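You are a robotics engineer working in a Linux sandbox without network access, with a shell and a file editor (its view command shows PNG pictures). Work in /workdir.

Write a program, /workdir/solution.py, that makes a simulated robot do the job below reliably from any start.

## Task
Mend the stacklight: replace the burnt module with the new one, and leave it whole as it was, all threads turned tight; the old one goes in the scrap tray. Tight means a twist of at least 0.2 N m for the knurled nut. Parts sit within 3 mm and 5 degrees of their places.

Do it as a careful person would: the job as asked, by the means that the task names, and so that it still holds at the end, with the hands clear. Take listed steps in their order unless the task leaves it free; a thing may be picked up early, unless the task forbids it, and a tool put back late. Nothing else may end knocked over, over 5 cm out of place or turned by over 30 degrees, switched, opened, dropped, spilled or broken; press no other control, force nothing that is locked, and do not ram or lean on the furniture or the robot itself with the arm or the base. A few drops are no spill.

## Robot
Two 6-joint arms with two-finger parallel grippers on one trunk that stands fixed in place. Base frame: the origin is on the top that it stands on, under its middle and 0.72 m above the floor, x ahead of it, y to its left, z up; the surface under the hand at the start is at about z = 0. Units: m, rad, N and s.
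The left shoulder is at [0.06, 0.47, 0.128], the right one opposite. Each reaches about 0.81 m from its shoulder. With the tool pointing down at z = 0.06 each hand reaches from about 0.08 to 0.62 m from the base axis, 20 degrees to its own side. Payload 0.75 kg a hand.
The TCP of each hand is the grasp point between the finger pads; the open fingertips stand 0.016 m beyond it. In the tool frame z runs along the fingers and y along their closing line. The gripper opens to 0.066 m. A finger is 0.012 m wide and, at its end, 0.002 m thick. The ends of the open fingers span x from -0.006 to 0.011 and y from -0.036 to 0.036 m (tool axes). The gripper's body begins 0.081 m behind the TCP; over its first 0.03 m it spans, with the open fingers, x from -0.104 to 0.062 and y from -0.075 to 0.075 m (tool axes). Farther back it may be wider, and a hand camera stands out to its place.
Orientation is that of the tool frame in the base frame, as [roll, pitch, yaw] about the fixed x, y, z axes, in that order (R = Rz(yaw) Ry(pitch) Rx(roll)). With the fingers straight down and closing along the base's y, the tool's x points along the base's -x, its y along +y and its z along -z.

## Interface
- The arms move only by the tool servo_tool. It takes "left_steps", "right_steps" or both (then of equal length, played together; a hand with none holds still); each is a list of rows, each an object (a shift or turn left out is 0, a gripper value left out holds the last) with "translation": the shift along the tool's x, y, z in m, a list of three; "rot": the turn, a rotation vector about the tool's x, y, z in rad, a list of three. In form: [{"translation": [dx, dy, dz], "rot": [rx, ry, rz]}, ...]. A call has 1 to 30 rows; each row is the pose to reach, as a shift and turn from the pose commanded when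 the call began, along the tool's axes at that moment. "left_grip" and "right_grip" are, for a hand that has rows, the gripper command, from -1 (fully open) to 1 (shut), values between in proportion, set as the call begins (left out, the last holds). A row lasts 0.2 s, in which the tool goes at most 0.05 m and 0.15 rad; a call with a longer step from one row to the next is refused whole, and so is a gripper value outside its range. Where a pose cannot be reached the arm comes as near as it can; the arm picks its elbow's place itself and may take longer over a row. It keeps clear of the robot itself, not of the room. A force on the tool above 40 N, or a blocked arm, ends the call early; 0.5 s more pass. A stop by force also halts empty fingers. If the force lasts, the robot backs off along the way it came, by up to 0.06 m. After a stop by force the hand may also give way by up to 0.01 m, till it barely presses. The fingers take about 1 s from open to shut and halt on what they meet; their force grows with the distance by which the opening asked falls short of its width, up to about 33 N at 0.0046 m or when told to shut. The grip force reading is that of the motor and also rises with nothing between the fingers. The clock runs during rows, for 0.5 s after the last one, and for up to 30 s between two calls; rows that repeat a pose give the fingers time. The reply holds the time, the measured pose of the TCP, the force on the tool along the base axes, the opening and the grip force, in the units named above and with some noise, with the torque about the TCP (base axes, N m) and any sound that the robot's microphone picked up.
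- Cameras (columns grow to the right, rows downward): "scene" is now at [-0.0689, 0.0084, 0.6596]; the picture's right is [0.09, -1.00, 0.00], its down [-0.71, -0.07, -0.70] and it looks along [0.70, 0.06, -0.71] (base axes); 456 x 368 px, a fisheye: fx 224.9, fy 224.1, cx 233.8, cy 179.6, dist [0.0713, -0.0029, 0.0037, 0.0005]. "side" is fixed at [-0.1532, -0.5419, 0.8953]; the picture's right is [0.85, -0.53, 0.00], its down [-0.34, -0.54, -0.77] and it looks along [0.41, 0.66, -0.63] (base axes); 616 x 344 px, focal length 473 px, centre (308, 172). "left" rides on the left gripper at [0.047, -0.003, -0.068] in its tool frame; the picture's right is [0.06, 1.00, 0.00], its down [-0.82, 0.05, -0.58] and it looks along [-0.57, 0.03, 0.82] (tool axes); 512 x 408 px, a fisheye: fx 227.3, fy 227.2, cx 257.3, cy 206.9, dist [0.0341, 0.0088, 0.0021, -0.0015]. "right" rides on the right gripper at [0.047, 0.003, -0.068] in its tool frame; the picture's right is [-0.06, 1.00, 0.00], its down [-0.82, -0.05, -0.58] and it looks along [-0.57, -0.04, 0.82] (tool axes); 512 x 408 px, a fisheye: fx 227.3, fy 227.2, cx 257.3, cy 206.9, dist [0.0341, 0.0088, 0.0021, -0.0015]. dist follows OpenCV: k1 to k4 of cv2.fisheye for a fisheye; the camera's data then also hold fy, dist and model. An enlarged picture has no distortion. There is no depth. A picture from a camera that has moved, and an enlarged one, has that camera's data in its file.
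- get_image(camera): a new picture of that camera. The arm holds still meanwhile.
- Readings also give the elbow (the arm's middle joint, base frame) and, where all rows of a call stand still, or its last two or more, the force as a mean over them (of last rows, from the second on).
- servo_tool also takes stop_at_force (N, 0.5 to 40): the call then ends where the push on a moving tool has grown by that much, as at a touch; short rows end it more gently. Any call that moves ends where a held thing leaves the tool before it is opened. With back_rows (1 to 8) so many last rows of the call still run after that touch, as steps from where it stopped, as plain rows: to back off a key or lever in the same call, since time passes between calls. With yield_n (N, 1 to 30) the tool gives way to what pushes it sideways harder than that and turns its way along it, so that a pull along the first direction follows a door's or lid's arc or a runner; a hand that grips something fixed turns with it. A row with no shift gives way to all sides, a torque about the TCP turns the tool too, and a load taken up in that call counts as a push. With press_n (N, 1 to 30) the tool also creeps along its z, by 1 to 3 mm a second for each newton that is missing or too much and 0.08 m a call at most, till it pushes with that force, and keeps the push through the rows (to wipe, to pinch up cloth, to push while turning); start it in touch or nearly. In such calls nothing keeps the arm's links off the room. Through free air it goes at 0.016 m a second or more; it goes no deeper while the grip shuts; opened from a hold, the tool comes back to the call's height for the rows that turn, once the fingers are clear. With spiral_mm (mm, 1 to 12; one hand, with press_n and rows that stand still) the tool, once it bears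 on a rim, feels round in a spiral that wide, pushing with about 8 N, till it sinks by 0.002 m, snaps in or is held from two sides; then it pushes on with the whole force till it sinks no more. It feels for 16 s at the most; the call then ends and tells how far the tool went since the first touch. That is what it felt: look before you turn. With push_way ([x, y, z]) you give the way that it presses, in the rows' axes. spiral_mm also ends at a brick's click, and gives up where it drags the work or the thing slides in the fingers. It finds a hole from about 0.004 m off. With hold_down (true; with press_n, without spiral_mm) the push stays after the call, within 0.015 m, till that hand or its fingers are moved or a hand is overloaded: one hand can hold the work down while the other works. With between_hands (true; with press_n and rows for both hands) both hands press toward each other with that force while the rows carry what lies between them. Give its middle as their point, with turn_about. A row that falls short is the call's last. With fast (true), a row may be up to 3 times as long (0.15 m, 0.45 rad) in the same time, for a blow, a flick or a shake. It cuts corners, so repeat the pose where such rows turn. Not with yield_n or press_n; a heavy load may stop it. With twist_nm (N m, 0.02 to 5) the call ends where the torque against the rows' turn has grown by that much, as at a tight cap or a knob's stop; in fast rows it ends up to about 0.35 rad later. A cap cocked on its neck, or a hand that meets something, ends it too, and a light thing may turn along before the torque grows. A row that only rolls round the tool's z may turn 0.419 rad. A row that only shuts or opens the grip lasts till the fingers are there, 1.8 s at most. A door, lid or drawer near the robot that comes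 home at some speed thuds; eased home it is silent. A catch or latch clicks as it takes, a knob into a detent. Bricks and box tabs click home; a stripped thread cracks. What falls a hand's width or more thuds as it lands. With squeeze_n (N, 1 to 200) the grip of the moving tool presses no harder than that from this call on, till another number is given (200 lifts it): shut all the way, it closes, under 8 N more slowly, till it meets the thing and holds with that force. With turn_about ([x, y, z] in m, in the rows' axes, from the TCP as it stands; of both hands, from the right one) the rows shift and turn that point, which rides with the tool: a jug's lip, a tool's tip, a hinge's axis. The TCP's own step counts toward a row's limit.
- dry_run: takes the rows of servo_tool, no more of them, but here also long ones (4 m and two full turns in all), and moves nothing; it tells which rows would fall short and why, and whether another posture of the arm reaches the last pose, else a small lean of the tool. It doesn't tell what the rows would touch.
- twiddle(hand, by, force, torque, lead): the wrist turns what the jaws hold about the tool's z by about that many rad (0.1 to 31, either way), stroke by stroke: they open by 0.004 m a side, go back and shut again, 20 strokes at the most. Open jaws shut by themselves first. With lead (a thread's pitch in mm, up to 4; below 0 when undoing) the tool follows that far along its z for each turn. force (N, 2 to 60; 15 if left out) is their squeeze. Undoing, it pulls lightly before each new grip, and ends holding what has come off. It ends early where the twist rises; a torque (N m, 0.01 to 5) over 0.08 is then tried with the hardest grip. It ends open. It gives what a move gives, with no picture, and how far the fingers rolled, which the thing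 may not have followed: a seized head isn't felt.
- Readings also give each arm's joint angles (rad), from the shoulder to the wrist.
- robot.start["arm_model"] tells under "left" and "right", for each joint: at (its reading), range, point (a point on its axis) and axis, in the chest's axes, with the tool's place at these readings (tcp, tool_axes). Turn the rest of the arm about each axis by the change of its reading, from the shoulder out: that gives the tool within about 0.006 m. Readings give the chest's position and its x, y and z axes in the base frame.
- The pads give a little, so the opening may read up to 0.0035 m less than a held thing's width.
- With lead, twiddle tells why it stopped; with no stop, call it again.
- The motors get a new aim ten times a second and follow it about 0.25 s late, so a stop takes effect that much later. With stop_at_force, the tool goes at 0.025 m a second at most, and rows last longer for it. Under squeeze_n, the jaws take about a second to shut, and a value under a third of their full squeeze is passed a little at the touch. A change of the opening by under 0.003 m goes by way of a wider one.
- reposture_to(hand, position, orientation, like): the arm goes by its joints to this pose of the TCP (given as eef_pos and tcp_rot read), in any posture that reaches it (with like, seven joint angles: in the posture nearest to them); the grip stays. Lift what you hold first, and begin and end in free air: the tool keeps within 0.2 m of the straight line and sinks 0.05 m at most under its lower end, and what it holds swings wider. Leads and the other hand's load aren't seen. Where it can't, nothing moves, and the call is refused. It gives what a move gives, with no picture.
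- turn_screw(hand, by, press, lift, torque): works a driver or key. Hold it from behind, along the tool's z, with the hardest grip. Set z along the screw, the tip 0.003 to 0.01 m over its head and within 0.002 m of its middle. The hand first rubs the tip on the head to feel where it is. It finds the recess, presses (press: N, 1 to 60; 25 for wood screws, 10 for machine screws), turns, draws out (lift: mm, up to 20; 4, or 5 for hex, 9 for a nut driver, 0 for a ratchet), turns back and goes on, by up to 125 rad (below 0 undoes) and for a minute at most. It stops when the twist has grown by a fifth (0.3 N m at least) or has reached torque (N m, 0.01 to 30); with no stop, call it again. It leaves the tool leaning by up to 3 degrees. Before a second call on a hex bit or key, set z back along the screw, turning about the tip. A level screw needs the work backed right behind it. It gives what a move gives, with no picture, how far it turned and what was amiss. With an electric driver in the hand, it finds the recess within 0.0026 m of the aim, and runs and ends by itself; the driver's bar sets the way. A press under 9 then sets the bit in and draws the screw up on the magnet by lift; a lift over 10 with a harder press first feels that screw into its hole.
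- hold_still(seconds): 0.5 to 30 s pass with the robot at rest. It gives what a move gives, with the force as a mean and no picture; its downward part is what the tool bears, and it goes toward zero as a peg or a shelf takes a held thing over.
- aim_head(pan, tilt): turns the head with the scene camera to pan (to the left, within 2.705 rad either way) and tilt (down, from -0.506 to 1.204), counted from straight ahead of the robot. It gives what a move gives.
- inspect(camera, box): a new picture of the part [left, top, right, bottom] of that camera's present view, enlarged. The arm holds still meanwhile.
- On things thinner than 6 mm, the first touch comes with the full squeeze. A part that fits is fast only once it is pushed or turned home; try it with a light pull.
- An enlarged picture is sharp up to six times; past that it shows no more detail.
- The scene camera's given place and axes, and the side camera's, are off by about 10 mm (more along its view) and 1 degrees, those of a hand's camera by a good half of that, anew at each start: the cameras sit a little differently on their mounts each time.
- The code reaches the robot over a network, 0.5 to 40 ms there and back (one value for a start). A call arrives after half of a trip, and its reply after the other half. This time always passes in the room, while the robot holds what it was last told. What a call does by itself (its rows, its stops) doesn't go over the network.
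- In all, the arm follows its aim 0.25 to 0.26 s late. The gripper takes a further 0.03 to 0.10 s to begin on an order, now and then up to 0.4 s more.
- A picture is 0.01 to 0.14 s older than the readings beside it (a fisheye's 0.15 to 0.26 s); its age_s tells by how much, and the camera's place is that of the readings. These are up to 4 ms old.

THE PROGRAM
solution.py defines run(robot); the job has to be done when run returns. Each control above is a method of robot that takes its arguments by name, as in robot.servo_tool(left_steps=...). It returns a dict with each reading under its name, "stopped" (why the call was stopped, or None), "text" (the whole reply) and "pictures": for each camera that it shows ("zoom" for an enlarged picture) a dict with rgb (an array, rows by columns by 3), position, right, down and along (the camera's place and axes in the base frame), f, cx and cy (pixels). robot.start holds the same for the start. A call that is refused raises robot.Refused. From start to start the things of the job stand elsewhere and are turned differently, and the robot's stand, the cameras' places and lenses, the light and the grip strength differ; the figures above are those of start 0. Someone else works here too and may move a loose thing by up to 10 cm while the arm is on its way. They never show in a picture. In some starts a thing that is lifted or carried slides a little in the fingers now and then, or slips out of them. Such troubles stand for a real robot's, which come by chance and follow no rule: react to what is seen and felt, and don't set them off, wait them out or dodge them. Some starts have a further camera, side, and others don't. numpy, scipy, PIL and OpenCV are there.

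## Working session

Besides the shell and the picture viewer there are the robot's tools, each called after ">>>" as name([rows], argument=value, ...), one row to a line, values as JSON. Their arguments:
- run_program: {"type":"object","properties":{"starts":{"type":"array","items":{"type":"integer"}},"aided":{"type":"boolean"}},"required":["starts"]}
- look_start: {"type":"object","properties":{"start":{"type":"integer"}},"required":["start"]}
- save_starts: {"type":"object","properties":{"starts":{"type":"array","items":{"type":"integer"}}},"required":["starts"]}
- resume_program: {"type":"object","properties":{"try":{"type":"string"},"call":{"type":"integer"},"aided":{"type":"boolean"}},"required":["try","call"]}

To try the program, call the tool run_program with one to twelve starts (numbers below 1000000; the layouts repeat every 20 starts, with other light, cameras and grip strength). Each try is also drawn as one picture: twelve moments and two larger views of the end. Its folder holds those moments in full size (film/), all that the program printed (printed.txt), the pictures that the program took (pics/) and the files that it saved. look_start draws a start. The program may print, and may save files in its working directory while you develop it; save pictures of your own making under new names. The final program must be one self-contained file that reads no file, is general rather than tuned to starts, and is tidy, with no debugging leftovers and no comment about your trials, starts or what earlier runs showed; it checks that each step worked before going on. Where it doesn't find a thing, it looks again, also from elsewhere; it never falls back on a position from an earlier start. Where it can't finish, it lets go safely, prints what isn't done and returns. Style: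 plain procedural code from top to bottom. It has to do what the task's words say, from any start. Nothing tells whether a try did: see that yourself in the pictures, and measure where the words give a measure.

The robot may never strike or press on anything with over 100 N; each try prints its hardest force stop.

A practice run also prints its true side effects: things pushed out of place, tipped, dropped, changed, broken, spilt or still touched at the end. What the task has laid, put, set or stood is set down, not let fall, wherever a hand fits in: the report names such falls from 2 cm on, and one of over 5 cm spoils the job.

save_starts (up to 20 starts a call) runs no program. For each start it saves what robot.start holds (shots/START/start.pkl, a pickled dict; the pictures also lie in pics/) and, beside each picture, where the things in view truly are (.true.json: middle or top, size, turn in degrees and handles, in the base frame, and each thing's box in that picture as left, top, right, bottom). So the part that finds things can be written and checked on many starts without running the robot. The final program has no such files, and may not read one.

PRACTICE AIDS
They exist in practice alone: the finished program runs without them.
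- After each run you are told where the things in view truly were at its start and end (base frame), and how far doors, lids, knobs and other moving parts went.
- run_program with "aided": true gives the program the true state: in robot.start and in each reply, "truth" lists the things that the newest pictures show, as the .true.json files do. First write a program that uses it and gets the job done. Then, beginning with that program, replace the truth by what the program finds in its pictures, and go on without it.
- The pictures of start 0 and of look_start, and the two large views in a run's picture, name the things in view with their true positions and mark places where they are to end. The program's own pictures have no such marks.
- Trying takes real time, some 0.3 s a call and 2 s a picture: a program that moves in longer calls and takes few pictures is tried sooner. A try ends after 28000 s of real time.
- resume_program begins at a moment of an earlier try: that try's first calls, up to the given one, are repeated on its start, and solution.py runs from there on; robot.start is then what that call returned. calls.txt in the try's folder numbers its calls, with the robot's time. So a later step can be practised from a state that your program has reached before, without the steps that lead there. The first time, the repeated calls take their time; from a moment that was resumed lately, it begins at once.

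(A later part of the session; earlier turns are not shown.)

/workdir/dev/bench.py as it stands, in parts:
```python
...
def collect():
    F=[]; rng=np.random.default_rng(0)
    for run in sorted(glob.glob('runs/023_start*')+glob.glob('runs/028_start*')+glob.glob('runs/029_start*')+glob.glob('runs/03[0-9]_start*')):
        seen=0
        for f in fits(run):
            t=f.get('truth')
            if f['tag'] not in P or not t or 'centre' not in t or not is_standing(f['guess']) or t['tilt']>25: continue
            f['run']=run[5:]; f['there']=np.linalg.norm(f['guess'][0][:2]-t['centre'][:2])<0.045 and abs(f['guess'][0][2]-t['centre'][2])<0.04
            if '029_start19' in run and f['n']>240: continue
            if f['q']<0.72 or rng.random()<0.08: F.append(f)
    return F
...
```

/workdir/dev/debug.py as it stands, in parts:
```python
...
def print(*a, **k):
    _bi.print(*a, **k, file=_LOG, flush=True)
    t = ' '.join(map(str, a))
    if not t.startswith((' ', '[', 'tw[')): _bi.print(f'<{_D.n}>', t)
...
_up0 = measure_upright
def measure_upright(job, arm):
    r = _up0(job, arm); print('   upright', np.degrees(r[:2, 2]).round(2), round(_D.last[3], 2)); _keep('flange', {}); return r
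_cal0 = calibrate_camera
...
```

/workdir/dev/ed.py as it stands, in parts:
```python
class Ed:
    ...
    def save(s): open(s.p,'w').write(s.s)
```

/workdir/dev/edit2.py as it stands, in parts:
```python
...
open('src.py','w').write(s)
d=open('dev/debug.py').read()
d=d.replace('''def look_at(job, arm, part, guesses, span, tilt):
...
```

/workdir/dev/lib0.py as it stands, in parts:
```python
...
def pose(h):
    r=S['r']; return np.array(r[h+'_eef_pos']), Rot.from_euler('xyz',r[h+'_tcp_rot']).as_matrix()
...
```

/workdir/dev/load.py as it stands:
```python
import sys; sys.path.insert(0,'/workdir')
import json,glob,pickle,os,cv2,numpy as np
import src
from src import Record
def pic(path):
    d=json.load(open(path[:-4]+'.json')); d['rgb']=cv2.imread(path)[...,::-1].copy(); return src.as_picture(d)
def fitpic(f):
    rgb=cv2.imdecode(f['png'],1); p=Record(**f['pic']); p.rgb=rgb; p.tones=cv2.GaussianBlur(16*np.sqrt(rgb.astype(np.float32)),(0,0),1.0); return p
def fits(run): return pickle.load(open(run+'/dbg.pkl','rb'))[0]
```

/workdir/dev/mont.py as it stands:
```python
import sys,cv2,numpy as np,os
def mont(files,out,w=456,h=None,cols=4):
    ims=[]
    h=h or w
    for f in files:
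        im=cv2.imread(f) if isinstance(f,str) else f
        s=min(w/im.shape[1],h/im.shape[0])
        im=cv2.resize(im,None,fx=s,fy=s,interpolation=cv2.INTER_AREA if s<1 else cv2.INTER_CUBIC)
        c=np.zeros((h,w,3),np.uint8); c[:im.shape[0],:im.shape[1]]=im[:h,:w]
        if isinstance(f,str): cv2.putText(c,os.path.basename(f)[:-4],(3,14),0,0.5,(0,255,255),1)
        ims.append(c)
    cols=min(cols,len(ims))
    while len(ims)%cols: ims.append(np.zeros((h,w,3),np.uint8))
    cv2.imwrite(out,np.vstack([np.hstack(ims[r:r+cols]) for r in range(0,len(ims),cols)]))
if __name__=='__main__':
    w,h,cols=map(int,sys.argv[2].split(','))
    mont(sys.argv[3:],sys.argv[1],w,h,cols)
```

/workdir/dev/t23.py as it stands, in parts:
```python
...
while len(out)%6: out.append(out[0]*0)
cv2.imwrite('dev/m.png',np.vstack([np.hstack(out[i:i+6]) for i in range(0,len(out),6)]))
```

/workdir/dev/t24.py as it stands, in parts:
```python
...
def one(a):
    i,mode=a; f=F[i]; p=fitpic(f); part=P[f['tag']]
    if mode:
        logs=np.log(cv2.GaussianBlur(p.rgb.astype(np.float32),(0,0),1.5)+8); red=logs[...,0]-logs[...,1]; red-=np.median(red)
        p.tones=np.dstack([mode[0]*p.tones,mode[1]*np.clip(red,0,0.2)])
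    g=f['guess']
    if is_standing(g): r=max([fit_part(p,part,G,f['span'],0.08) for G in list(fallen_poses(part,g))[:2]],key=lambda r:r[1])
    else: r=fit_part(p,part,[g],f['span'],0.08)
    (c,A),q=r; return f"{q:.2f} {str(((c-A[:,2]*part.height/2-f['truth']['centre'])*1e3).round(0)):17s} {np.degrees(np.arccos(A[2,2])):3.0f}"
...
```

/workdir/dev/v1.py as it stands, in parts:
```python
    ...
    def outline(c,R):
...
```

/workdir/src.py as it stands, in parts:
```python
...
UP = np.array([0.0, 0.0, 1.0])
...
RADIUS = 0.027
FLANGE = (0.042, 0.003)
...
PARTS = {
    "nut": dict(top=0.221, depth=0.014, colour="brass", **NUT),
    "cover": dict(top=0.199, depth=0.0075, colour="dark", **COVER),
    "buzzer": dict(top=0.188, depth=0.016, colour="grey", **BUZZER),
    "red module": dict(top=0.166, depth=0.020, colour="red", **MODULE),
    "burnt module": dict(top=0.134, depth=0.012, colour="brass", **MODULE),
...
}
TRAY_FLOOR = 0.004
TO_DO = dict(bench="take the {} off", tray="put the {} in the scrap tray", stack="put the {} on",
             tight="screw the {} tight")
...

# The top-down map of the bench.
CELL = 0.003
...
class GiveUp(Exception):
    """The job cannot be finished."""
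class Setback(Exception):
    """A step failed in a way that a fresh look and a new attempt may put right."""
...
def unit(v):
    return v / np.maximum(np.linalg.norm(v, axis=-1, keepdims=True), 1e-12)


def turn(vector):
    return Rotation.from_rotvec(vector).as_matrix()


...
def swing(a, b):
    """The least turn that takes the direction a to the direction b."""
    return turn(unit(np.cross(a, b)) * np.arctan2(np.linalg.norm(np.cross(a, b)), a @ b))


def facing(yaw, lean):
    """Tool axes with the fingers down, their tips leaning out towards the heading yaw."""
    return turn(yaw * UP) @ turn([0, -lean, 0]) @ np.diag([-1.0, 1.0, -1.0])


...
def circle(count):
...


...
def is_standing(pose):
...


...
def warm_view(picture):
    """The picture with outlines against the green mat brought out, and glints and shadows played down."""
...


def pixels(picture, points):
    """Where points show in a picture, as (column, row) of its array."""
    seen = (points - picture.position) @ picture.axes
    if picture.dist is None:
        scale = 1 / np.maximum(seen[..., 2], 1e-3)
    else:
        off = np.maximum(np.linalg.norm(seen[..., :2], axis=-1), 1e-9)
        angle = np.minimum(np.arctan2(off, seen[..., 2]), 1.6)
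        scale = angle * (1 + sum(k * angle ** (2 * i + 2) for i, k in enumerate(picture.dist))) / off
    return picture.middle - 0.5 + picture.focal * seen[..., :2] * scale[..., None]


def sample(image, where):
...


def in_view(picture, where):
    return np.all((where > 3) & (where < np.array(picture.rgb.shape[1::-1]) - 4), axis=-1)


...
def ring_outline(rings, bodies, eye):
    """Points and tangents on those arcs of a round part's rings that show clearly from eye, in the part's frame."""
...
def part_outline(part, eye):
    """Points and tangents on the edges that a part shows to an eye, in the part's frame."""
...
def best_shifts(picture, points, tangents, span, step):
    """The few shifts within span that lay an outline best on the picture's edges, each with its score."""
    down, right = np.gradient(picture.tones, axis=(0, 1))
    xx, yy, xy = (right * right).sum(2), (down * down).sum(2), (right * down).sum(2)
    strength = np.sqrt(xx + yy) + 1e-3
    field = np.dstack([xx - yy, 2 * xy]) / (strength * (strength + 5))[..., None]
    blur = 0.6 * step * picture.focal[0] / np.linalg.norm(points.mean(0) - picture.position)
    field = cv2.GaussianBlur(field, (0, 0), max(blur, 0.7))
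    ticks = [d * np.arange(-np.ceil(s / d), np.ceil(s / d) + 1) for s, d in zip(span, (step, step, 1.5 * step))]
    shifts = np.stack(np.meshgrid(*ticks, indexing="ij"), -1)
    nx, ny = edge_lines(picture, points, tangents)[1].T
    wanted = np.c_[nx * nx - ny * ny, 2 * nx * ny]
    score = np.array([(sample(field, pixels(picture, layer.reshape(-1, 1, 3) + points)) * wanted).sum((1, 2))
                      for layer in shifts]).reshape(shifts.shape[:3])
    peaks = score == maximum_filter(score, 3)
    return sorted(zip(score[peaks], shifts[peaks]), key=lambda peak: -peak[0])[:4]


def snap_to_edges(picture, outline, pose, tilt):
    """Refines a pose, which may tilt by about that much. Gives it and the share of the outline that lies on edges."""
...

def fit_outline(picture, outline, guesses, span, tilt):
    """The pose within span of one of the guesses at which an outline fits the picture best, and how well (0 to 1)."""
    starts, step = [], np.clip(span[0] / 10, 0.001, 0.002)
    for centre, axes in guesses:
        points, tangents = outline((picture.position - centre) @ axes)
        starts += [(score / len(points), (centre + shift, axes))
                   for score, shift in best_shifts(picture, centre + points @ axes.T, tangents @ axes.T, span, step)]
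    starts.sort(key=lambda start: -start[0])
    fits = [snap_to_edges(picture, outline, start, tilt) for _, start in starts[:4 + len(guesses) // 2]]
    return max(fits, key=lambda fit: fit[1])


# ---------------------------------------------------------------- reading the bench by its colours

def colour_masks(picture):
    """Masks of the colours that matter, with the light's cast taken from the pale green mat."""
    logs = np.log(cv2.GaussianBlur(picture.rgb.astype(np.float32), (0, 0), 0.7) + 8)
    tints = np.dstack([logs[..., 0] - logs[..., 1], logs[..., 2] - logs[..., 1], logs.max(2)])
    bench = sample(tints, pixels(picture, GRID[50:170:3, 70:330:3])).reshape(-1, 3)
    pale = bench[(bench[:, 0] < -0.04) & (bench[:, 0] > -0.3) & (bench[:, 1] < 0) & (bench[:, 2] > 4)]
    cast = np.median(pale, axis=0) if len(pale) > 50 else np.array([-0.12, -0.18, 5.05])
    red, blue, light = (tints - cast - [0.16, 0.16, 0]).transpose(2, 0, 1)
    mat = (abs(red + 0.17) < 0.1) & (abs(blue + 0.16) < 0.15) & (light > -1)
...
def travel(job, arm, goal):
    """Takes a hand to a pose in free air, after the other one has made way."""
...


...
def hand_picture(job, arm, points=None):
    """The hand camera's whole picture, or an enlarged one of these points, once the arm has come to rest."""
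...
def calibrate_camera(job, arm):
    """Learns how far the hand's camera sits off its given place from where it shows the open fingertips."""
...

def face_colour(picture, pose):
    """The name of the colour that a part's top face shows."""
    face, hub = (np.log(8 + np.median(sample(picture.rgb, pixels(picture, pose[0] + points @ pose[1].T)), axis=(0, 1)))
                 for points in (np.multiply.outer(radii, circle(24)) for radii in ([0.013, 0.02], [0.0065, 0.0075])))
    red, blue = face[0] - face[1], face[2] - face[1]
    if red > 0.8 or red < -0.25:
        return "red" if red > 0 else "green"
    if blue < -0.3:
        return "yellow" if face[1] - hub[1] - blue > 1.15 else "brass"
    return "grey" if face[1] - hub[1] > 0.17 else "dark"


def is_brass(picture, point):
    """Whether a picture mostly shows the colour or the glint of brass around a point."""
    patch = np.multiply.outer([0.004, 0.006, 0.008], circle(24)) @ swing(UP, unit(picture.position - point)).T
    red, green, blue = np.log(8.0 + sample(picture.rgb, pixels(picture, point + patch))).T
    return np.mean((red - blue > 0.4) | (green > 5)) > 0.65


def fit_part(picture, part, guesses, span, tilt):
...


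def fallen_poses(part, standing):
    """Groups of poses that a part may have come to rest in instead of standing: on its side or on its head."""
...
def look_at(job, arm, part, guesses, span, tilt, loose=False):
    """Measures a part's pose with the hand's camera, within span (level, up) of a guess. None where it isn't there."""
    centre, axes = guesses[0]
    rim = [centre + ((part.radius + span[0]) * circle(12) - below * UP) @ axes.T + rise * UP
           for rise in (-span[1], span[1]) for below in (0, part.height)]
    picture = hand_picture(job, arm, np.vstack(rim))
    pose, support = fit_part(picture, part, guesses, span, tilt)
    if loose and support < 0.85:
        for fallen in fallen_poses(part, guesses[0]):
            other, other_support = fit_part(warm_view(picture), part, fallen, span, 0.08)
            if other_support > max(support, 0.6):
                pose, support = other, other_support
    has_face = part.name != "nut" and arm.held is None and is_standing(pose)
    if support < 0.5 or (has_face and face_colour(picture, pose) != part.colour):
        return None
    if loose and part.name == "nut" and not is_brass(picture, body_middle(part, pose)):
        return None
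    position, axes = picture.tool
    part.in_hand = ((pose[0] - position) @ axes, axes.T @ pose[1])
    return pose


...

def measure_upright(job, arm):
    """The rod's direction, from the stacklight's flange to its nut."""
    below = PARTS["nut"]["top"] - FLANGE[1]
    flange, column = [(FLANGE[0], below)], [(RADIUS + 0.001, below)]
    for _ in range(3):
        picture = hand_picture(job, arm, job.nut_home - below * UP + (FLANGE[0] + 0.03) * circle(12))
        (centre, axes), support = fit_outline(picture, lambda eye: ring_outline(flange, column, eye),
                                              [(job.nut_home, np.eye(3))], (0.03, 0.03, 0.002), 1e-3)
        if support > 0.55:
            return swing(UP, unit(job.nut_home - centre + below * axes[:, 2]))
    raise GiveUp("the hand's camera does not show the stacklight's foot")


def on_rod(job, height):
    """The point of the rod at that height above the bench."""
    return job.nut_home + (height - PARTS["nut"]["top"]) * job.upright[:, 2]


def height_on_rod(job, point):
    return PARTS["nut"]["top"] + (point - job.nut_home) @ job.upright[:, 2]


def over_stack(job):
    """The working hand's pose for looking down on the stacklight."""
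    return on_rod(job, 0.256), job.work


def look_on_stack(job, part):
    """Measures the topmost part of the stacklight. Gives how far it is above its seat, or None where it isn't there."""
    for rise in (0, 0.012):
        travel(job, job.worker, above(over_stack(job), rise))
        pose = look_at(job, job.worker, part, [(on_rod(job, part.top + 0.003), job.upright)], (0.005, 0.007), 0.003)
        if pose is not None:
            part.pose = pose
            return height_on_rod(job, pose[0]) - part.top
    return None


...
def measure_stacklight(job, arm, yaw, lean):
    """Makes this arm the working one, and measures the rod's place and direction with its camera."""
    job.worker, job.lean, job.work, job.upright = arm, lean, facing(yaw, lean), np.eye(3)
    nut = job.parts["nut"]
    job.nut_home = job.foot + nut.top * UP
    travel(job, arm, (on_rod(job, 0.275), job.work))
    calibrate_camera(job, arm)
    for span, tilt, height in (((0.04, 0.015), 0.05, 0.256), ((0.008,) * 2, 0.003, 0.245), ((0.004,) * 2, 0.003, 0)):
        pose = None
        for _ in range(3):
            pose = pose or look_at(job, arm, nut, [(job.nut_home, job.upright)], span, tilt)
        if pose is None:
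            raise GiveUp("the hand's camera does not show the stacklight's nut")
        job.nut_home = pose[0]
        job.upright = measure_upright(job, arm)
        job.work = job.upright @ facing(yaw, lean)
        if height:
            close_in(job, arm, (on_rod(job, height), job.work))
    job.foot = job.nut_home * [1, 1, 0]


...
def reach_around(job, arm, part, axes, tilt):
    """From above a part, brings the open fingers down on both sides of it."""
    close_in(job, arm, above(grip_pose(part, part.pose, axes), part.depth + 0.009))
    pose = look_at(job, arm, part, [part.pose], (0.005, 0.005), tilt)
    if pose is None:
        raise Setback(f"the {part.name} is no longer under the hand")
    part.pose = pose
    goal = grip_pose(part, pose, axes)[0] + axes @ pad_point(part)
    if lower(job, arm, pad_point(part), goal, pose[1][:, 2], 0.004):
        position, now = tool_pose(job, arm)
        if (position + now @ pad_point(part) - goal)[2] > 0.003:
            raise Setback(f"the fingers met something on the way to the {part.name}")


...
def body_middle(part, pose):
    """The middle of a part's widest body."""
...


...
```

```bash
cd /workdir && python3 - <<'P'
from dev.ed import Ed
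e=Ed()
e.rep('def fit_outline(','# ---------------------------------------------------------------- reading the bench','''def fit_outline(picture, outline, guesses, span, tilt):
    """The pose within span of one of the guesses at which an outline fits the picture best, and how well (0 to 1)."""
    picture = reduced(picture, FINEST * np.linalg.norm(guesses[0][0] - picture.position) / picture.focal[0])
    starts, step = [], np.clip(span[0] / 10, 0.001, 0.002)
    for centre, axes in guesses:
        points, tangents = outline((picture.position - centre) @ axes)
        starts += [(score / len(points), (centre + shift, axes))
                   for score, shift in best_shifts(picture, centre + points @ axes.T, tangents @ axes.T, span, step)]
    starts.sort(key=lambda start: -start[0])
    fits = []
    for _, start in starts[:10 + len(guesses) // 2]:
        fits.append(snap_to_edges(picture, outline, start, tilt))
        if len(fits) > 3 and max(support for _, support in fits) > 0.8:
            break
    (centre, axes), support = max(fits, key=lambda fit: fit[1])
    if support < 0.8:
        fits += [snap_to_edges(picture, outline, (centre + share * (centre - picture.position), axes), tilt)
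                 for share in (-0.08, -0.04, 0.04, 0.08)]
    return max(fits, key=lambda fit: fit[1])


''')
e.sub('''def pixels(picture, points):''','''def reduced(picture, scale):
    """A picture with its edges made smaller by that scale, where that is under 1."""
    if scale >= 1:
        return picture
    tones = cv2.resize(picture.tones, None, fx=scale, fy=scale, interpolation=cv2.INTER_AREA)
    return Record(**{**vars(picture), "tones": tones, "focal": scale * picture.focal, "middle": scale * picture.middle})


def pixels(picture, points):''')
e.sub('np.array(picture.rgb.shape[1::-1]) - 4), axis=-1)','np.array(picture.tones.shape[1::-1]) - 4), axis=-1)')
e.sub('key=lambda peak: -peak[0])[:4]','key=lambda peak: -peak[0])[:10]')
e.sub('''# The top-down map''','''# Outlines are fitted at no more than so many pixels a metre.
FINEST = float(__import__("os").environ.get("FINEST", 4000))

# The top-down map''')
e.save()
P
for k in 3000 4000 5000; do FINEST=$k python3 dev/bench.py f$k 14 | sed 's/np.int64//g'; done
```

```text
n 158 time 0.41 2.04
old [(16), (23), (77), (108)]
new [(0), (0), (0), (1)]
shift of good ones mm [0.1 0.6 2.1]
absent [0.46, 0.89, 0.91]
029_start11 258 burnt module  0.39->0.79 [-8.  -1.   1.3] px/mm 6.4
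029_start11 268 burnt module  0.71->0.82 [-8.3 -1.3  0.8] px/mm 6.4
029_start11 228 burnt module  0.42->0.83 [-7.8 -1.   0. ] px/mm 6.2
023_start4 188 red module held 0.66->0.83 [ 0.5 -0.4  0.4] px/mm 6.8
029_start17 113 cover held 0.70->0.84 [ 0.8  0.1 -0.6] px/mm 6.6
029_start11 215 burnt module  0.68->0.84 [ 0.8  0.1 -0.8] px/mm 5.4
029_start9 302 burnt module held 0.43->0.85 [ 1.2  1.1 -0.7] px/mm 5.1
029_start19 121 cover held 0.81->0.85 [ 0.6 -0.   0.7] px/mm 6.7
029_start9 300 burnt module held 0.37->0.85 [ 1.2  1.1 -0.7] px/mm 6.4
029_start12 157 buzzer held 0.71->0.86 [0.1 0.  0.2] px/mm 6.7
029_start9 268 red module held 0.60->0.86 [ 1.   1.9 -0.7] px/mm 6.3
023_start7 218 burnt module held 0.83->0.86 [ 1.  -0.1  0.8] px/mm 6.6
029_start9 322 burnt module held 0.51->0.86 [ 0.6  0.9 -1.2] px/mm 6.3
029_start19 184 red module held 0.65->0.86 [ 0.9 -0.8  1.2] px/mm 6.7
n 158 time 0.38 1.6
old [(16), (23), (77), (108)]
new [(0), (0), (0), (5)]
shift of good ones mm [0.1 0.5 2.1]
absent [0.24, 0.25, 0.32]
029_start9 268 red module held 0.60->0.78 [ 0.8  1.5 -0. ] px/mm 6.4
029_start9 302 burnt module held 0.43->0.78 [ 1.   0.8 -0.4] px/mm 5.1
029_start11 268 burnt module  0.71->0.79 [-8.2 -1.5  0.5] px/mm 6.4
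029_start9 300 burnt module held 0.37->0.79 [ 1.   0.8 -0.4] px/mm 6.4
029_start9 226 buzzer  0.63->0.79 [ 2.1 -0.6 -0. ] px/mm 6.0
029_start9 257 red module  0.68->0.80 [ 2.1 -0.8  0.4] px/mm 5.9
029_start18 186 red module held 0.72->0.81 [-0.2  0.1  0.3] px/mm 6.5
023_start7 185 red module held 0.70->0.81 [ 1.3 -0.2  0.4] px/mm 6.6
029_start9 34 nut  0.86->0.82 [ 1.5  1.  -1.8] px/mm 7.8
023_start9 319 burnt module  0.49->0.82 [3.9 0.3 2. ] px/mm 6.1
023_start4 188 red module held 0.66->0.82 [ 0.5 -0.4  0.3] px/mm 6.8
029_start9 322 burnt module held 0.51->0.83 [ 0.5  0.7 -0.8] px/mm 6.3
029_start19 184 red module held 0.65->0.84 [ 1.  -0.8  1.1] px/mm 6.7
029_start19 226 burnt module  0.37->0.84 [ 6.6  2.9 -0.2] px/mm 6.3
n 158 time 0.43 1.64
old [(16), (23), (77), (108)]
new [(1), (1), (3), (16)]
shift of good ones mm [0.1 0.2 1.5]
absent [0.25, 0.25, 0.28]
023_start9 235 cover held 0.42->0.50 [-1.8  1.7  0.6] px/mm 6.7
029_start9 268 red module held 0.60->0.61 [0.1 0.1 1.3] px/mm 6.5
029_start19 206 burnt module  0.34->0.70 [7.2 3.3 1.5] px/mm 6.5
029_start9 257 red module  0.68->0.73 [ 2.3 -0.6  0.1] px/mm 5.9
029_start9 226 buzzer  0.63->0.74 [ 2.  -0.8  0.3] px/mm 6.0
029_start11 258 burnt module  0.39->0.74 [-7.7 -1.5  0.1] px/mm 6.4
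029_start11 268 burnt module  0.71->0.74 [-8.3 -1.4  0.7] px/mm 6.4
029_start19 184 red module held 0.65->0.75 [ 0.9 -0.6  1.5] px/mm 6.8
023_start4 188 red module held 0.66->0.75 [ 0.4 -0.2  0.9] px/mm 6.8
029_start9 302 burnt module held 0.43->0.77 [ 1.   0.8 -0.3] px/mm 5.1
029_start18 186 red module held 0.72->0.77 [-0.2  0.1  0.3] px/mm 6.5
029_start11 238 burnt module  0.42->0.77 [-7.3 -1.6 -0.4] px/mm 6.3
029_start9 313 burnt module  0.67->0.77 [ 4.  -1.7 -0.1] px/mm 6.0
029_start9 300 burnt module held 0.37->0.79 [ 1.   0.7 -0.3] px/mm 6.4
```

```bash
cd /workdir && cat > dev/t28.py <<'P'
from bench import *
for f in F:
    if not f['there']: print(f['run'],f['n'],f['tag'],f['guess'][0]*1e3,f['truth']['centre'],f['span'])
P
python3 dev/t28.py; FINEST=3500 python3 dev/bench.py f3500 4 | sed 's/np.int64//g'; sed -i 's/^    if mode:$/    if mode: p=warm_view(p)\n    if 0:/' dev/t24.py; FINEST=3500 python3 dev/t24.py
```

```text
023_start4 267 burnt module [264.1 139.4 133.9] [0.161, -0.025, 0.016] (0.005, 0.003)
029_start9 372 new module [312.1  -9.8 140.7] [0.394, 0.034, 0.016] (0.005, 0.007)
029_start9 375 new module [312.1  -9.8 140.7] [0.394, 0.034, 0.016] (0.005, 0.007)
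n 158 time 0.46 2.51
old [(16), (23), (77), (108)]
new [(0), (0), (0), (3)]
shift of good ones mm [0.1 0.6 1.9]
absent [0.31, 0.34, 0.9]
029_start9 302 burnt module held 0.43->0.78 [ 1.1  1.  -0.5] px/mm 5.1
029_start11 268 burnt module  0.71->0.79 [-8.3 -1.3  1. ] px/mm 6.4
029_start9 268 red module held 0.60->0.79 [ 0.8  1.5 -0. ] px/mm 6.4
029_start11 245 burnt module  0.69->0.80 [ 0.9  0.3 -1. ] px/mm 5.5
150 nut 71 0.84 [-0.  1. -2.]      71 | 0.76 [-0.  2. -2.]      71
156 nut 71 0.87 [-2. -2. -0.]      71 | 0.76 [-2. -2.  0.]      72
159 nut 71 0.92 [-2. -1.  0.]      72 | 0.90 [-1. -1.  0.]      69
284 new 90 0.92 [-1.  1.  1.]      90 | 0.82 [-2.  1. -0.]      90
289 new 90 0.84 [ 1.  1. -0.]      90 | 0.76 [ 0.  1. -1.]      90
292 new 90 0.84 [ 0.  1. -1.]      90 | 0.81 [ 0.  1. -1.]      90
165 nut 71 0.89 [-3.  4. -2.]      72 | 0.86 [-2.  4. -1.]      74
172 nut 71 0.84 [-0.  4. -0.]      72 | 0.82 [-1.  4.  2.]      72
243 nut 90 0.74 [-2.  5.  1.]      95 | 0.81 [-3.  4. -1.]      94
249 nut 90 0.87 [ 0.  1. -3.]      92 | 0.80 [ 0.  1. -4.]      90
252 nut 90 0.86 [-0.  1. -2.]      92 | 0.82 [-0.  1. -2.]      90
384 new 90 0.85 [-1.  5.  2.]      88 | 0.86 [-1.  5.  1.]      87
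408 new 90 0.65 [ 1.  7. -2.]      88 | 0.89 [-1.  4.  0.]      88
415 new 90 0.86 [ 4.  8. -1.]      88 | 0.86 [ 4.  7. -2.]      88
423 new 90 0.90 [-1.  5.  2.]      88 | 0.90 [-1.  5.  1.]      87
447 new 90 0.92 [-1.  4.  1.]      88 | 0.88 [-1.  4.  1.]      88
454 new 90 0.88 [ 4.  8. -1.]      88 | 0.80 [ 5.  8. -2.]      88
457 new 90 0.86 [ 5.  6. -1.]      88 | 0.84 [ 4.  6. -1.]      88
229 nut 71 0.79 [-4.  1. -1.]      74 | 0.75 [-4.  1. -1.]      74
235 nut 71 0.83 [-4. -8. -4.]      70 | 0.77 [-7. -3.  2.]      72
315 nut 90 0.75 [-5.  3. -3.]      84 | 0.72 [-5.  2. -1.]      86
321 nut 90 0.89 [-4. -8. -3.]      88 | 0.64 [-5. -7. -2.]      88
324 nut 90 0.92 [-3. -8. -2.]      89 | 0.81 [-4. -7. -1.]      90
442 nut 90 0.82 [11. 13. 10.]      85 | 0.76 [14. 12. -3.]      88
```

```bash
cd /workdir && cat > dev/t29.py <<'P'
from load import *
from src import *
import matplotlib; matplotlib.use('Agg'); import matplotlib.pyplot as plt
rows={}
for run in sorted(glob.glob('runs/01[5-9]_start*')+glob.glob('runs/02[0-9]_start*')+glob.glob('runs/03[0-9]_start*')):
  try: FF=fits(run)
  except Exception: continue
  for f in FF:
    t=f.get('truth')
    if f['tag'] not in PARTS or f['tag']=='nut' or f['q']<0.7 or f['held'] or f['R'][2,2]<0.9: continue
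    if not t or np.linalg.norm(f['c'][:2]-t['centre'][:2])>0.03: continue
    picture=fitpic(f); pose=(f['c'],f['R'])
    face,hub=(np.log(8.0+sample(picture.rgb,pixels(picture,pose[0]+np.multiply.outer(radii,circle(24))@pose[1].T))).reshape(-1,3) for radii in ([0.012,0.017,0.022],[0.0065,0.0075]))
    d=np.median(face[np.argsort(face[:,2])[:18]],axis=0); m=np.median(face,axis=0); h=np.median(hub,axis=0)
    rows.setdefault(f['tag'],[]).append((d[0]-d[1],d[2]-d[1],m[1]-h[1],d[1]-h[1],(d[0]-d[1])-(h[0]-h[1]),m[0]-m[1],m[2]-m[1],d[1]))
fig,ax=plt.subplots(2,2,figsize=(12,10)); ax=ax.ravel()
for k,v in rows.items():
    v=np.array(v)
    for a,(i,j) in zip(ax,((0,1),(4,1),(2,1),(0,3))): a.plot(v[:,i],v[:,j],'.',label=k); a.set_title(str((i,j))); a.grid(True)
ax[0].legend(); plt.tight_layout(); plt.savefig('dev/m.png',dpi=85)
P
python3 dev/t29.py
```

```text
Traceback (most recent call last):
  File "/workdir/dev/t29.py", line 3, in <module>
    import matplotlib; matplotlib.use('Agg'); import matplotlib.pyplot as plt
    ^^^^^^^^^^^^^^^^^
ModuleNotFoundError: No module named 'matplotlib'
```

View /workdir/dev/m.png

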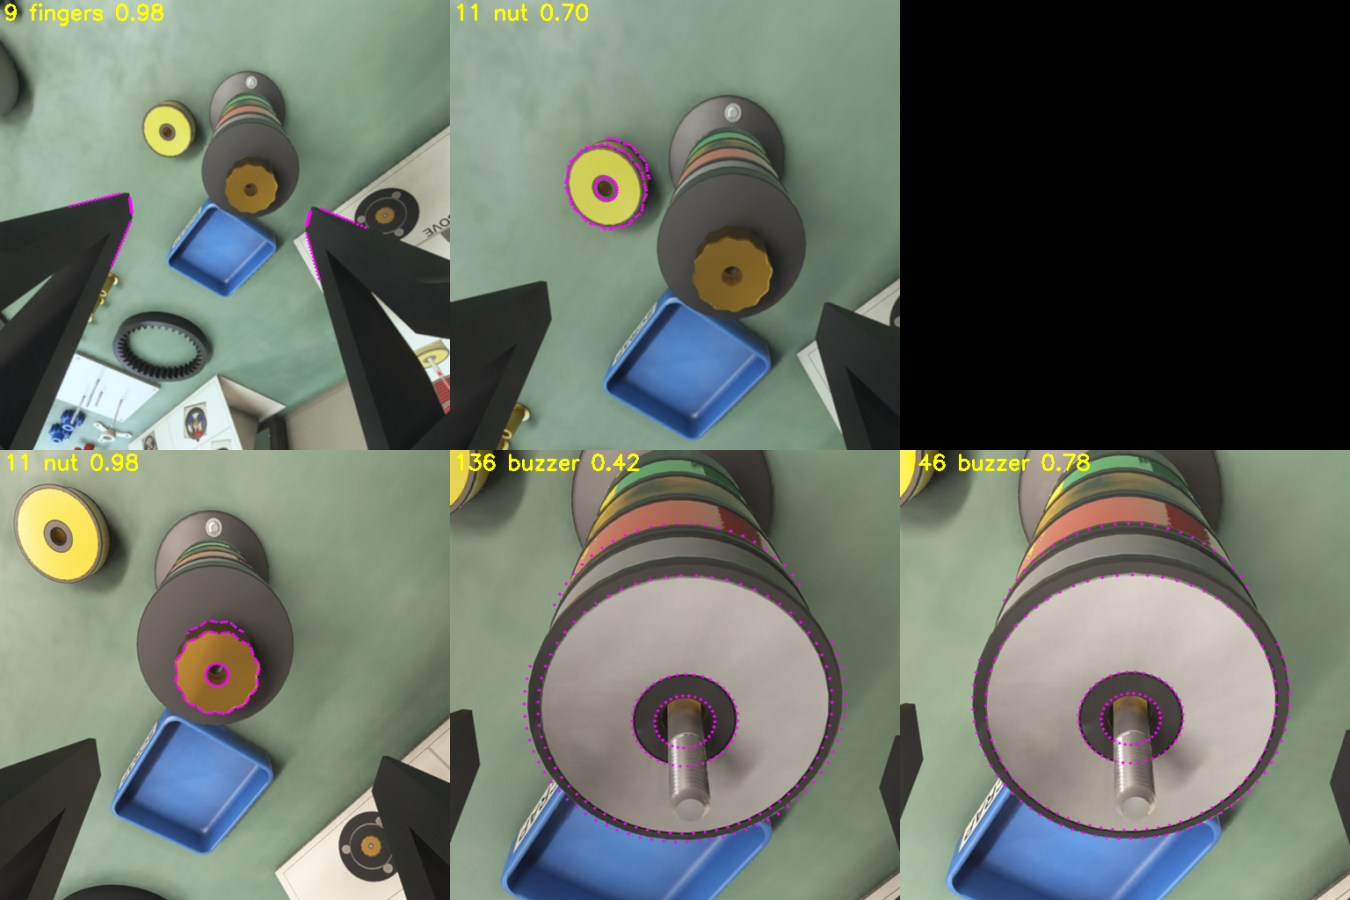

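```bash
cd /workdir && cat > dev/scat.py <<'P'
import cv2,numpy as np
COL=[(0,0,0),(150,150,150),(0,0,255),(0,110,200),(0,210,230),(0,160,0),(255,0,0)]
def scatter(groups,pairs,path='dev/m.png',S=480):
    ims=[]
    for i,j in pairs:
        im=np.full((S,S,3),255,np.uint8); al=np.vstack([np.array(v)[:,[i,j]] for v in groups.values()]); lo,hi=al.min(0)-0.05,al.max(0)+0.05
        f=lambda p:(int((p[0]-lo[0])/(hi[0]-lo[0])*S),int(S-(p[1]-lo[1])/(hi[1]-lo[1])*S))
        for t in np.arange(-4,7,0.2):
            x,y=f((t,t)); cv2.line(im,(x,0),(x,S),(225,)*3); cv2.line(im,(0,y),(S,y),(225,)*3)
            cv2.putText(im,f'{t:.1f}',(x,S-4),0,0.33,(0,0,0)); cv2.putText(im,f'{t:.1f}',(0,y),0,0.33,(0,0,0))
        for c,(k,v) in zip(COL,groups.items()):
            for p in np.array(v)[:,[i,j]]: cv2.circle(im,f(p),2,c,-1)
        cv2.putText(im,f'{i},{j}',(S-60,20),0,0.6,(255,0,0)); cv2.rectangle(im,(0,0),(S-1,S-1),(0,0,0)); ims.append(im)
    cv2.imwrite(path,np.hstack(ims))
P
python3 - <<'P'
s=open('/workdir/dev/t29.py').read()
s=s.replace("import matplotlib; matplotlib.use('Agg'); import matplotlib.pyplot as plt","from scat import scatter")
s=s[:s.index('fig,ax')]+"scatter({k:rows[k] for k in ('cover','buzzer','red module','burnt module','new module')},((0,1),(2,1),(0,3)))\n"
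open('/workdir/dev/t29.py','w').write(s)
P
python3 dev/t29.py
```

```text
(no output)
```

View /workdir/dev/m.png

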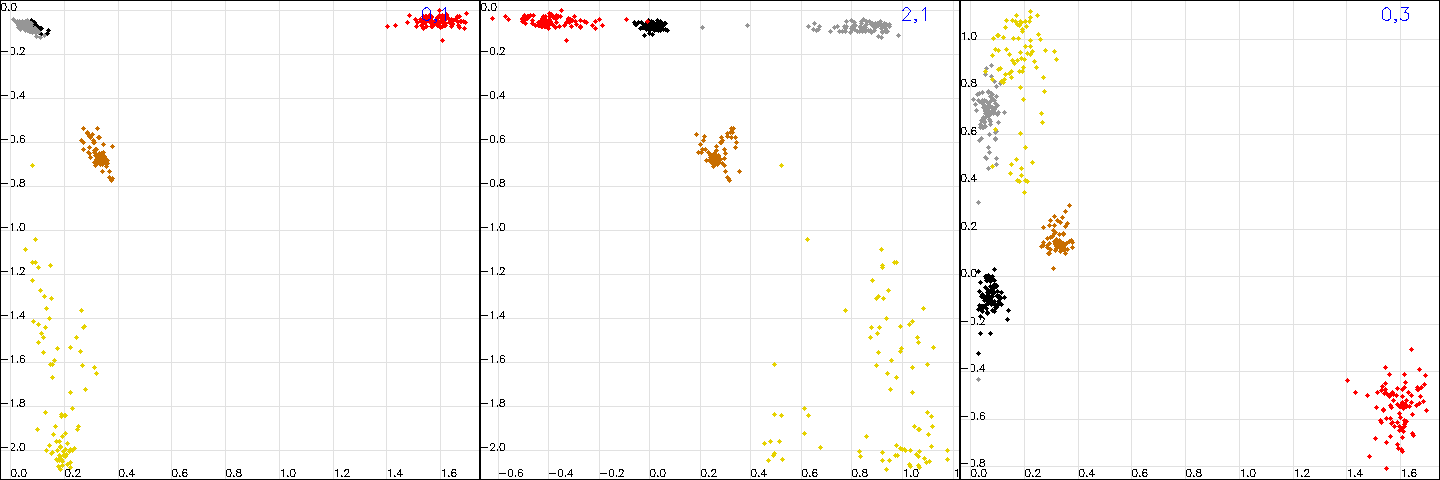

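```bash
cd /workdir && grep -h "   upright" runs/02[1-9]*/log.txt | awk '{print $NF}' | sort -n | head -12 | tr '\n' ' '; echo; python3 - <<'P'
from dev.ed import Ed
e=Ed()
e.sub('''FINEST = float(__import__("os").environ.get("FINEST", 4000))''','FINEST = 3700')
e.sub('''    fits = []
    for _, start in starts[:10 + len(guesses) // 2]:
        fits.append(snap_to_edges(picture, outline, start, tilt))
        if len(fits) > 3 and max(support for _, support in fits) > 0.8:
            break
    (centre, axes), support = max(fits, key=lambda fit: fit[1])
    if support < 0.8:
        fits += [snap_to_edges(picture, outline, (centre + share * (centre - picture.position), axes), tilt)
                 for share in (-0.08, -0.04, 0.04, 0.08)]
    return max(fits, key=lambda fit: fit[1])
''','''
    def refined(best, start):
        pose, support = snap_to_edges(picture, outline, start, tilt)
        is_near = any(np.all(abs(pose[0] - guess[0]) < np.add(span, 0.008)) for guess in guesses)
        return (pose, support) if is_near and support > best[1] else best

    best = (guesses[0], 0.0)
    for rank, (_, start) in enumerate(starts[:10 + len(guesses) // 2]):
        if rank < 4 or best[1] < 0.85:
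            best = refined(best, start)
    (centre, axes), support = best
    for farther in (-0.08, -0.04, 0.04, 0.08) if support < 0.85 else ():
        best = refined(best, (centre + farther * (centre - picture.position), axes))
    return best
''')
e.rep('def face_colour(','def is_brass(','''def has_its_colour(picture, part, pose):
    """Whether the top face in this pose can be that part's, going by the quarter of it that has the least glare."""
    face, hub = (np.log(8.0 + sample(picture.rgb, pixels(picture, pose[0] + points @ pose[1].T))).reshape(-1, 3)
                 for points in (np.multiply.outer(radii, circle(24)) for radii in ([0.012, 0.017, 0.022], [0.007])))
    red, green, blue = np.median(face[np.argsort(face[:, 2])[:len(face) // 4]], axis=0)
    if np.hypot(red - green, green - blue) > 0.28:
        low, high = HUES.get(part.colour, (0, 0))
        return low < np.degrees(np.arctan2(green - blue, red - green)) < high
    if part.colour == "dark":
        return np.median(face[:, 1]) - np.median(hub[:, 1]) < 0.17
    return part.colour == "grey" or green > 5.5


''')
e.sub('''TRAY_FLOOR = 0.004
''','''HUES = dict(red=(-40, 35), brass=(35, 73), yellow=(73, 120))
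TRAY_FLOOR = 0.004
''')
e.sub('''    if support < 0.5 or (has_face and face_colour(picture, pose) != part.colour):''','''    if support < 0.6 or (has_face and not has_its_colour(picture, part, pose)):''')
e.sub('''            if other_support > max(support, 0.6):''','''            if other_support > support:''')
e.sub('''        if pose is not None:
            part.pose = pose
            return height_on_rod''','''        if pose is not None and height_on_rod(job, pose[0]) > part.top - 0.007:
            part.pose = pose
            return height_on_rod''')
e.sub('''    pose = look_at(job, arm, part, [part.pose], (0.005, 0.005), tilt)
    if pose is None:
        raise Setback(f"the {part.name} is no longer under the hand")
    part.pose = pose
    goal''','''    pose = look_at(job, arm, part, [part.pose], (0.01, 0.005), tilt)
    if pose is None:
        raise Setback(f"the {part.name} is no longer under the hand")
    part.pose = pose
    goal''')
e.rep('def measure_upright(','def on_rod(','''def measure_upright(job, arm):
    """The rod's direction, from the stacklight's flange to its nut. None where the flange doesn't show."""
    below = PARTS["nut"]["top"] - FLANGE[1]
    flange, column = [(FLANGE[0], below)], [(RADIUS + 0.001, below)]
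    picture = hand_picture(job, arm, job.nut_home - below * UP + (FLANGE[0] + 0.03) * circle(12))
    (centre, axes), support = fit_outline(picture, lambda eye: ring_outline(flange, column, eye),
                                          [(job.nut_home, np.eye(3))], (0.03, 0.03, 0.002), 1e-3)
    return swing(UP, unit(job.nut_home - centre + below * axes[:, 2])) if support > 0.5 else None


def measure_rod(job, span, tilt):
    """Measures where the nut sits on the cover and which way the rod runs, backing away where they don't show."""
    arm, nut = job.worker, job.parts["nut"]
    nut_on_cover = Record(**{**vars(nut), "rings": nut.rings + [(RADIUS, nut.height)], "radius": RADIUS})
    for _ in range(4):
        pose = look_at(job, arm, nut_on_cover, [(job.nut_home, job.upright)], span, tilt)
        if pose is not None:
            job.nut_home = pose[0]
            upright = measure_upright(job, arm)
            if upright is not None:
                job.upright = upright
                return
        shift(job, arm, arm.aim[1] @ [0.012, 0, -0.008])
    raise GiveUp("the hand's camera does not show the stacklight")


''')
e.rep('''    nut = job.parts["nut"]
    job.nut_home = job.foot + nut.top * UP''','''        job.work = job.upright @ facing(yaw, lean)''','''    job.nut_home = job.foot + PARTS["nut"]["top"] * UP
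    travel(job, arm, (on_rod(job, 0.275), job.work))
    calibrate_camera(job, arm)
    for span, tilt, height in (((0.05, 0.015), 0.05, 0.256), ((0.012, 0.008), 0.003, 0.245), ((0.006,) * 2, 0.003, 0)):
        measure_rod(job, span, tilt)
''')
e.save()
s=open('dev/debug.py').read()
s=s.replace("r = _up0(job, arm); print('   upright', np.degrees(r[:2, 2]).round(2),","r = _up0(job, arm); print('   upright', r is not None and np.degrees(r[:2, 2]).round(2),")
open('dev/debug.py','w').write(s)
P
python3 dev/bench.py new 5 | sed 's/np.int64//g'
cat > dev/t30.py <<'P'
from load import *
from src import *
from multiprocessing import Pool
np.set_printoptions(precision=1,suppress=True,linewidth=200)
nut=Record(name='nut',**PARTS['nut']); top=Record(**{**vars(nut), "rings": nut.rings + [(RADIUS, nut.height)], "radius": RADIUS})
F=[]
for run in sorted(glob.glob('runs/023_start*')+glob.glob('runs/028_start*')+glob.glob('runs/029_start*')):
    ff=[f for f in fits(run) if f['tag']=='nut'][:3]; F.append((run,ff))
def one(a):
    run,ff=a; out=run[5:]
    for f,span in zip(ff,((0.05,0.015),(0.012,0.008),(0.006,0.006))):
        (c,A),q=fit_part(fitpic(f),top,[f['guess']],span,f['tilt']); out+=f" | {f['q']:.2f}->{q:.2f} {(c-f['c'])*1e3}"
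    return out
if __name__=='__main__':
    with Pool(2) as pool: print('\n'.join(pool.map(one,F)))
P
python3 dev/t30.py
```

```text
0.67 0.71 0.72 0.73 0.74 0.75 0.78 0.78 0.8 0.81 0.81 0.81 
n 158 time 0.49 2.05
old [(16), (23), (77), (108)]
new [(0), (1), (1), (5)]
shift of good ones mm [0.1 0.4 1.3]
absent [0.25, 0.26, 0.3]
023_start9 235 cover held 0.42->0.54 [ 6.1 -1.2 -1.5] px/mm 6.2
029_start9 302 burnt module held 0.43->0.77 [ 1.1  0.9 -0.4] px/mm 5.1
029_start9 268 red module held 0.60->0.79 [ 0.8  1.5 -0.1] px/mm 6.4
029_start9 300 burnt module held 0.37->0.79 [ 1.1  1.  -0.6] px/mm 6.4
029_start9 257 red module  0.68->0.79 [ 2.1 -0.6 -0.1] px/mm 5.8
023_start1 | 0.99->0.99 [0.  0.7 1.3] | 0.77->0.92 [-0.1  0.4  0.5] | 0.76->0.84 [-0.4  0.5  0.8]
023_start13 | 0.97->0.91 [0.1 0.  0.1] | 0.80->0.94 [-0.   0.1  0.2] | 0.82->0.86 [ 0.2 -0.5 -0.7]
023_start2 | 0.98->0.94 [ 0.4 -0.3 -1. ] | 0.87->0.95 [ 0.4 -0.5 -0.8] | 0.74->0.83 [ 0.5 -0.7 -1.3]
023_start4 | 0.90->0.87 [ 0.6 -0.5 -1.3] | 0.82->0.96 [ 0.5 -0.9 -1.6] | 0.66->0.87 [ 0.2 -0.3 -0.3]
023_start7 | 0.92->0.87 [ 0.7 -0.7 -1.7] | 0.81->0.97 [ 0.2 -0.4 -0.4] | 0.73->0.85 [ 0.  -0.   0.5]
023_start9 | 0.89->0.92 [-1.1  1.5  2.7] | 0.72->0.97 [ 0.2 -0.  -0.1] | 0.76->0.82 [-0.2  0.4  0.6]
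028_start0 | 0.96->0.98 [0.  0.1 0.2] | 0.92->0.96 [ 0.2 -0.3 -0.5] | 0.91->0.84 [ 0.2 -0.4 -0.3]
028_start16 | 0.98->0.95 [ 0.3 -0.2 -0.7] | 0.86->0.95 [-0.4  0.4  0.9] | 0.76->0.83 [ 0.3 -0.6 -0.8]
028_start6 | 0.96->0.97 [0.  0.1 0.2] | 0.89->0.96 [ 0.2 -0.3 -0.3] | 0.70->0.86 [ 0.3 -0.   0.4]
028_start9 | 0.94->0.92 [-0.6  1.   1.7] | 0.91->0.97 [-0.1  0.2  0.3] | 0.93->0.83 [-0.1  0.1  0.2]
029_start10 | 1.00->0.94 [ 0.3 -0.2 -0.5] | 0.91->0.92 [ 0.2 -0.4 -0.4] | 0.84->0.83 [ 0.1 -0.3 -0.3]
029_start11 | 0.91->0.90 [-0.1  0.5  0.9] | 0.89->0.93 [ 0.3 -0.3 -0.3] | 0.87->0.83 [ 0.3 -0.4 -0.3]
029_start12 | 0.98->0.96 [-0.   0.1  0.3] | 0.78->0.94 [ 0.4 -0.6 -0.8] | 0.83->0.87 [-0.4  0.7  1.4]
029_start14 | 0.70->0.95 [46.4  2.6 14.2]
029_start17 | 0.99->0.98 [-0.1  0.3  0.8] | 0.90->0.94 [ 0.2 -0.3 -0.2] | 0.78->0.87 [-0.3  0.4  0.9]
029_start18 | 0.92->0.92 [0.  0.1 0.3] | 0.81->0.98 [-0.4  0.7  2.2] | 0.76->0.84 [-0.4  0.4  0.9]
029_start19 | 0.93->0.94 [0.  0.3 0.6] | 0.87->0.99 [ 0.1 -0.3 -0.4] | 0.73->0.83 [-0.2  0.7  1.1]
029_start9 | 0.87->0.94 [-0.8  0.7  1.4] | 0.92->0.96 [-0.1  0.2  0.3] | 0.91->0.81 [-0.1  0.2  0.4]
```

```bash
cd /workdir && cat > dev/t31.py <<'P'
from load import *
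from src import *
from multiprocessing import Pool
np.set_printoptions(precision=1,suppress=True,linewidth=200)
P={n:Record(name=n,**v) for n,v in PARTS.items()}
F=[]; rng=np.random.default_rng(1)
for run in sorted(glob.glob('runs/028_start*')+glob.glob('runs/029_start*')):
    for f in fits(run):
        t=f.get('truth')
        if f['tag'] in P and t and is_standing(f['guess']) and f['span'][0] in (0.03,0.012) and f['tilt']==0.03 and not f['held']:
            far=np.linalg.norm(f['guess'][0][:2]-t['centre'][:2])
            if t['tilt']>20 or far>0.04 or f['q']<0.85 or rng.random()<0.2: F.append((run[5:],f,far))
def one(a):
    run,f,far=a; p=fitpic(f); part=P[f['tag']]
    R=[fit_part(p,part,[f['guess']],f['span'],f['tilt'])]+[fit_part(warm_view(p),part,G,f['span'],0.08) for G in fallen_poses(part,f['guess'])]
    pose=max(R,key=lambda r:r[1])[0] if R[0][1]<0.85 else R[0][0]
    ok=is_brass(p,body_middle(part,pose)) if part.name=='nut' else (has_its_colour(p,part,pose) if is_standing(pose) else '-')
    return f"{run} {f['n']} {f['tag'][:3]} tilt {f['truth']['tilt']} far {far*1e3:.0f} {[round(r[1],2) for r in R]} {ok}"
if __name__=='__main__':
    with Pool(2) as pool: print('\n'.join(pool.map(one,F,1)))
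P
time python3 dev/t31.py
```

```text
028_start0 146 nut tilt 71 far 224 [0.44, 0.46, 0.48, 0.39] True
028_start0 150 nut tilt 71 far 5 [0.54, 0.73, 0.77, 0.38] True
028_start0 218 new tilt 0 far 4 [0.98, 0.4] True
028_start0 284 new tilt 90 far 1 [0.24, 0.82] -
028_start16 147 nut tilt 71 far 236 [0.3, 0.34, 0.39, 0.39] True
028_start16 152 nut tilt 71 far 236 [0.46, 0.33, 0.41, 0.39] False
028_start16 165 nut tilt 71 far 8 [0.45, 0.55, 0.84, 0.38] True
028_start16 207 nut tilt 180 far 2 [0.73, 0.52, 0.5, 0.74] True
028_start16 243 nut tilt 90 far 15 [0.53, 0.78, 0.49, 0.25] True
028_start16 343 new tilt 0 far 5 [0.99, 0.34] True
028_start16 384 new tilt 90 far 11 [0.31, 0.86] -
028_start16 392 new tilt 90 far 7 [0.31, 0.91] -
028_start16 400 new tilt 90 far 12 [0.25, 0.89] -
028_start16 408 new tilt 90 far 11 [0.26, 0.89] -
028_start16 423 new tilt 90 far 11 [0.33, 0.9] -
028_start16 431 new tilt 90 far 7 [0.3, 0.91] -
028_start16 439 new tilt 90 far 12 [0.29, 0.91] -
028_start16 447 new tilt 90 far 11 [0.31, 0.88] -
028_start6 143 nut tilt 71 far 151 [0.69, 0.65, 0.64, 0.46] False
028_start6 147 nut tilt 71 far 177 [0.34, 0.31, 0.28, 0.24] True
028_start6 152 nut tilt 71 far 134 [0.38, 0.32, 0.35, 0.23] False
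028_start6 166 nut tilt 71 far 135 [0.49, 0.31, 0.51, 0.37] False
028_start9 229 nut tilt 71 far 4 [0.44, 0.4, 0.73, 0.27] True
028_start9 269 nut tilt 152 far 161 [0.42, 0.3, 0.34, 0.39] True
028_start9 272 nut tilt 152 far 199 [0.38, 0.29, 0.31, 0.38] True
028_start9 278 nut tilt 152 far 11 [0.6, 0.43, 0.55, 0.8] True
028_start9 315 nut tilt 90 far 4 [0.45, 0.7, 0.66, 0.35] True
028_start9 386 new tilt 0 far 2 [0.98, 0.32] True
029_start11 519 nut tilt 0 far 4 [0.99, 0.44, 0.44, 0.58] True
029_start12 317 new tilt 0 far 9 [0.96, 0.32] True
029_start17 239 bur tilt 0 far 4 [0.98, 0.39] True
029_start17 331 red tilt 0 far 12 [0.96, 0.33] True
029_start18 461 nut tilt 0 far 4 [0.94, 0.43, 0.44, 0.55] True
029_start9 349 new tilt 0 far 2 [0.96, 0.35] True
029_start9 355 new tilt 0 far 2 [1.0, 0.35] True
real	3m38.953s
user	6m59.317s
sys	0m11.968s
```

```bash
cd /workdir && cat > dev/t32.py <<'P'
from load import *
from src import *
from mont import mont
part=Record(name='nut',**PARTS['nut']); ims=[]
for run,ns in (('runs/028_start16',(207,212,215)),('runs/028_start9',(278,285))):
  for f in fits(run):
    if f['n'] in ns and f['tag']=='nut':
        p=fitpic(f); c,A=f['c'],f['R']
        if A[2,2]<0: st=(c+0.022*UP,A@turn([np.pi,0,0]))
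        else: st=(c,A)
        inv=list(fallen_poses(part,st))[-1]
        R=[fit_part(p,part,[st],(0.012,0.012),0.03),fit_part(p,part,inv,(0.012,0.012),0.03),fit_part(warm_view(p),part,inv,(0.012,0.012),0.08)]
        print(run,f['n'],[round(r[1],2) for r in R],[round(r[0][0][2]*1e3) for r in R])
        for (c,A),q in R[:2]:
            im=p.rgb.copy(); uv=pixels(p,c+part_outline(part,(p.position-c)@A)[0]@A.T); m=uv.mean(0).astype(int); h=int(np.ptp(uv,axis=0).max()*0.75)
            im=cv2.resize(im[max(m[1]-h,0):m[1]+h,max(m[0]-h,0):m[0]+h],None,fx=150/h,fy=150/h,interpolation=cv2.INTER_CUBIC)
            for u in (uv+0.5-np.maximum(m-h,0))*150/h: cv2.circle(im,tuple(np.round(u).astype(int)),1,(255,0,255),-1)
            ims.append(im)
mont(ims[::2]+ims[1::2],'dev/m.png',280,280,5)
P
python3 dev/t32.py
```

```text
runs/028_start16 207 [0.73, 0.87, 0.73] [16, 4, 3]
runs/028_start16 212 [0.89, 0.92, 0.96] [14, 4, 5]
runs/028_start16 215 [0.91, 0.87, 0.88] [14, 1, 1]
runs/028_start9 278 [0.68, 0.92, 0.8] [14, -1, 0]
runs/028_start9 285 [0.9, 0.88, 0.76] [6, -1, -2]
```

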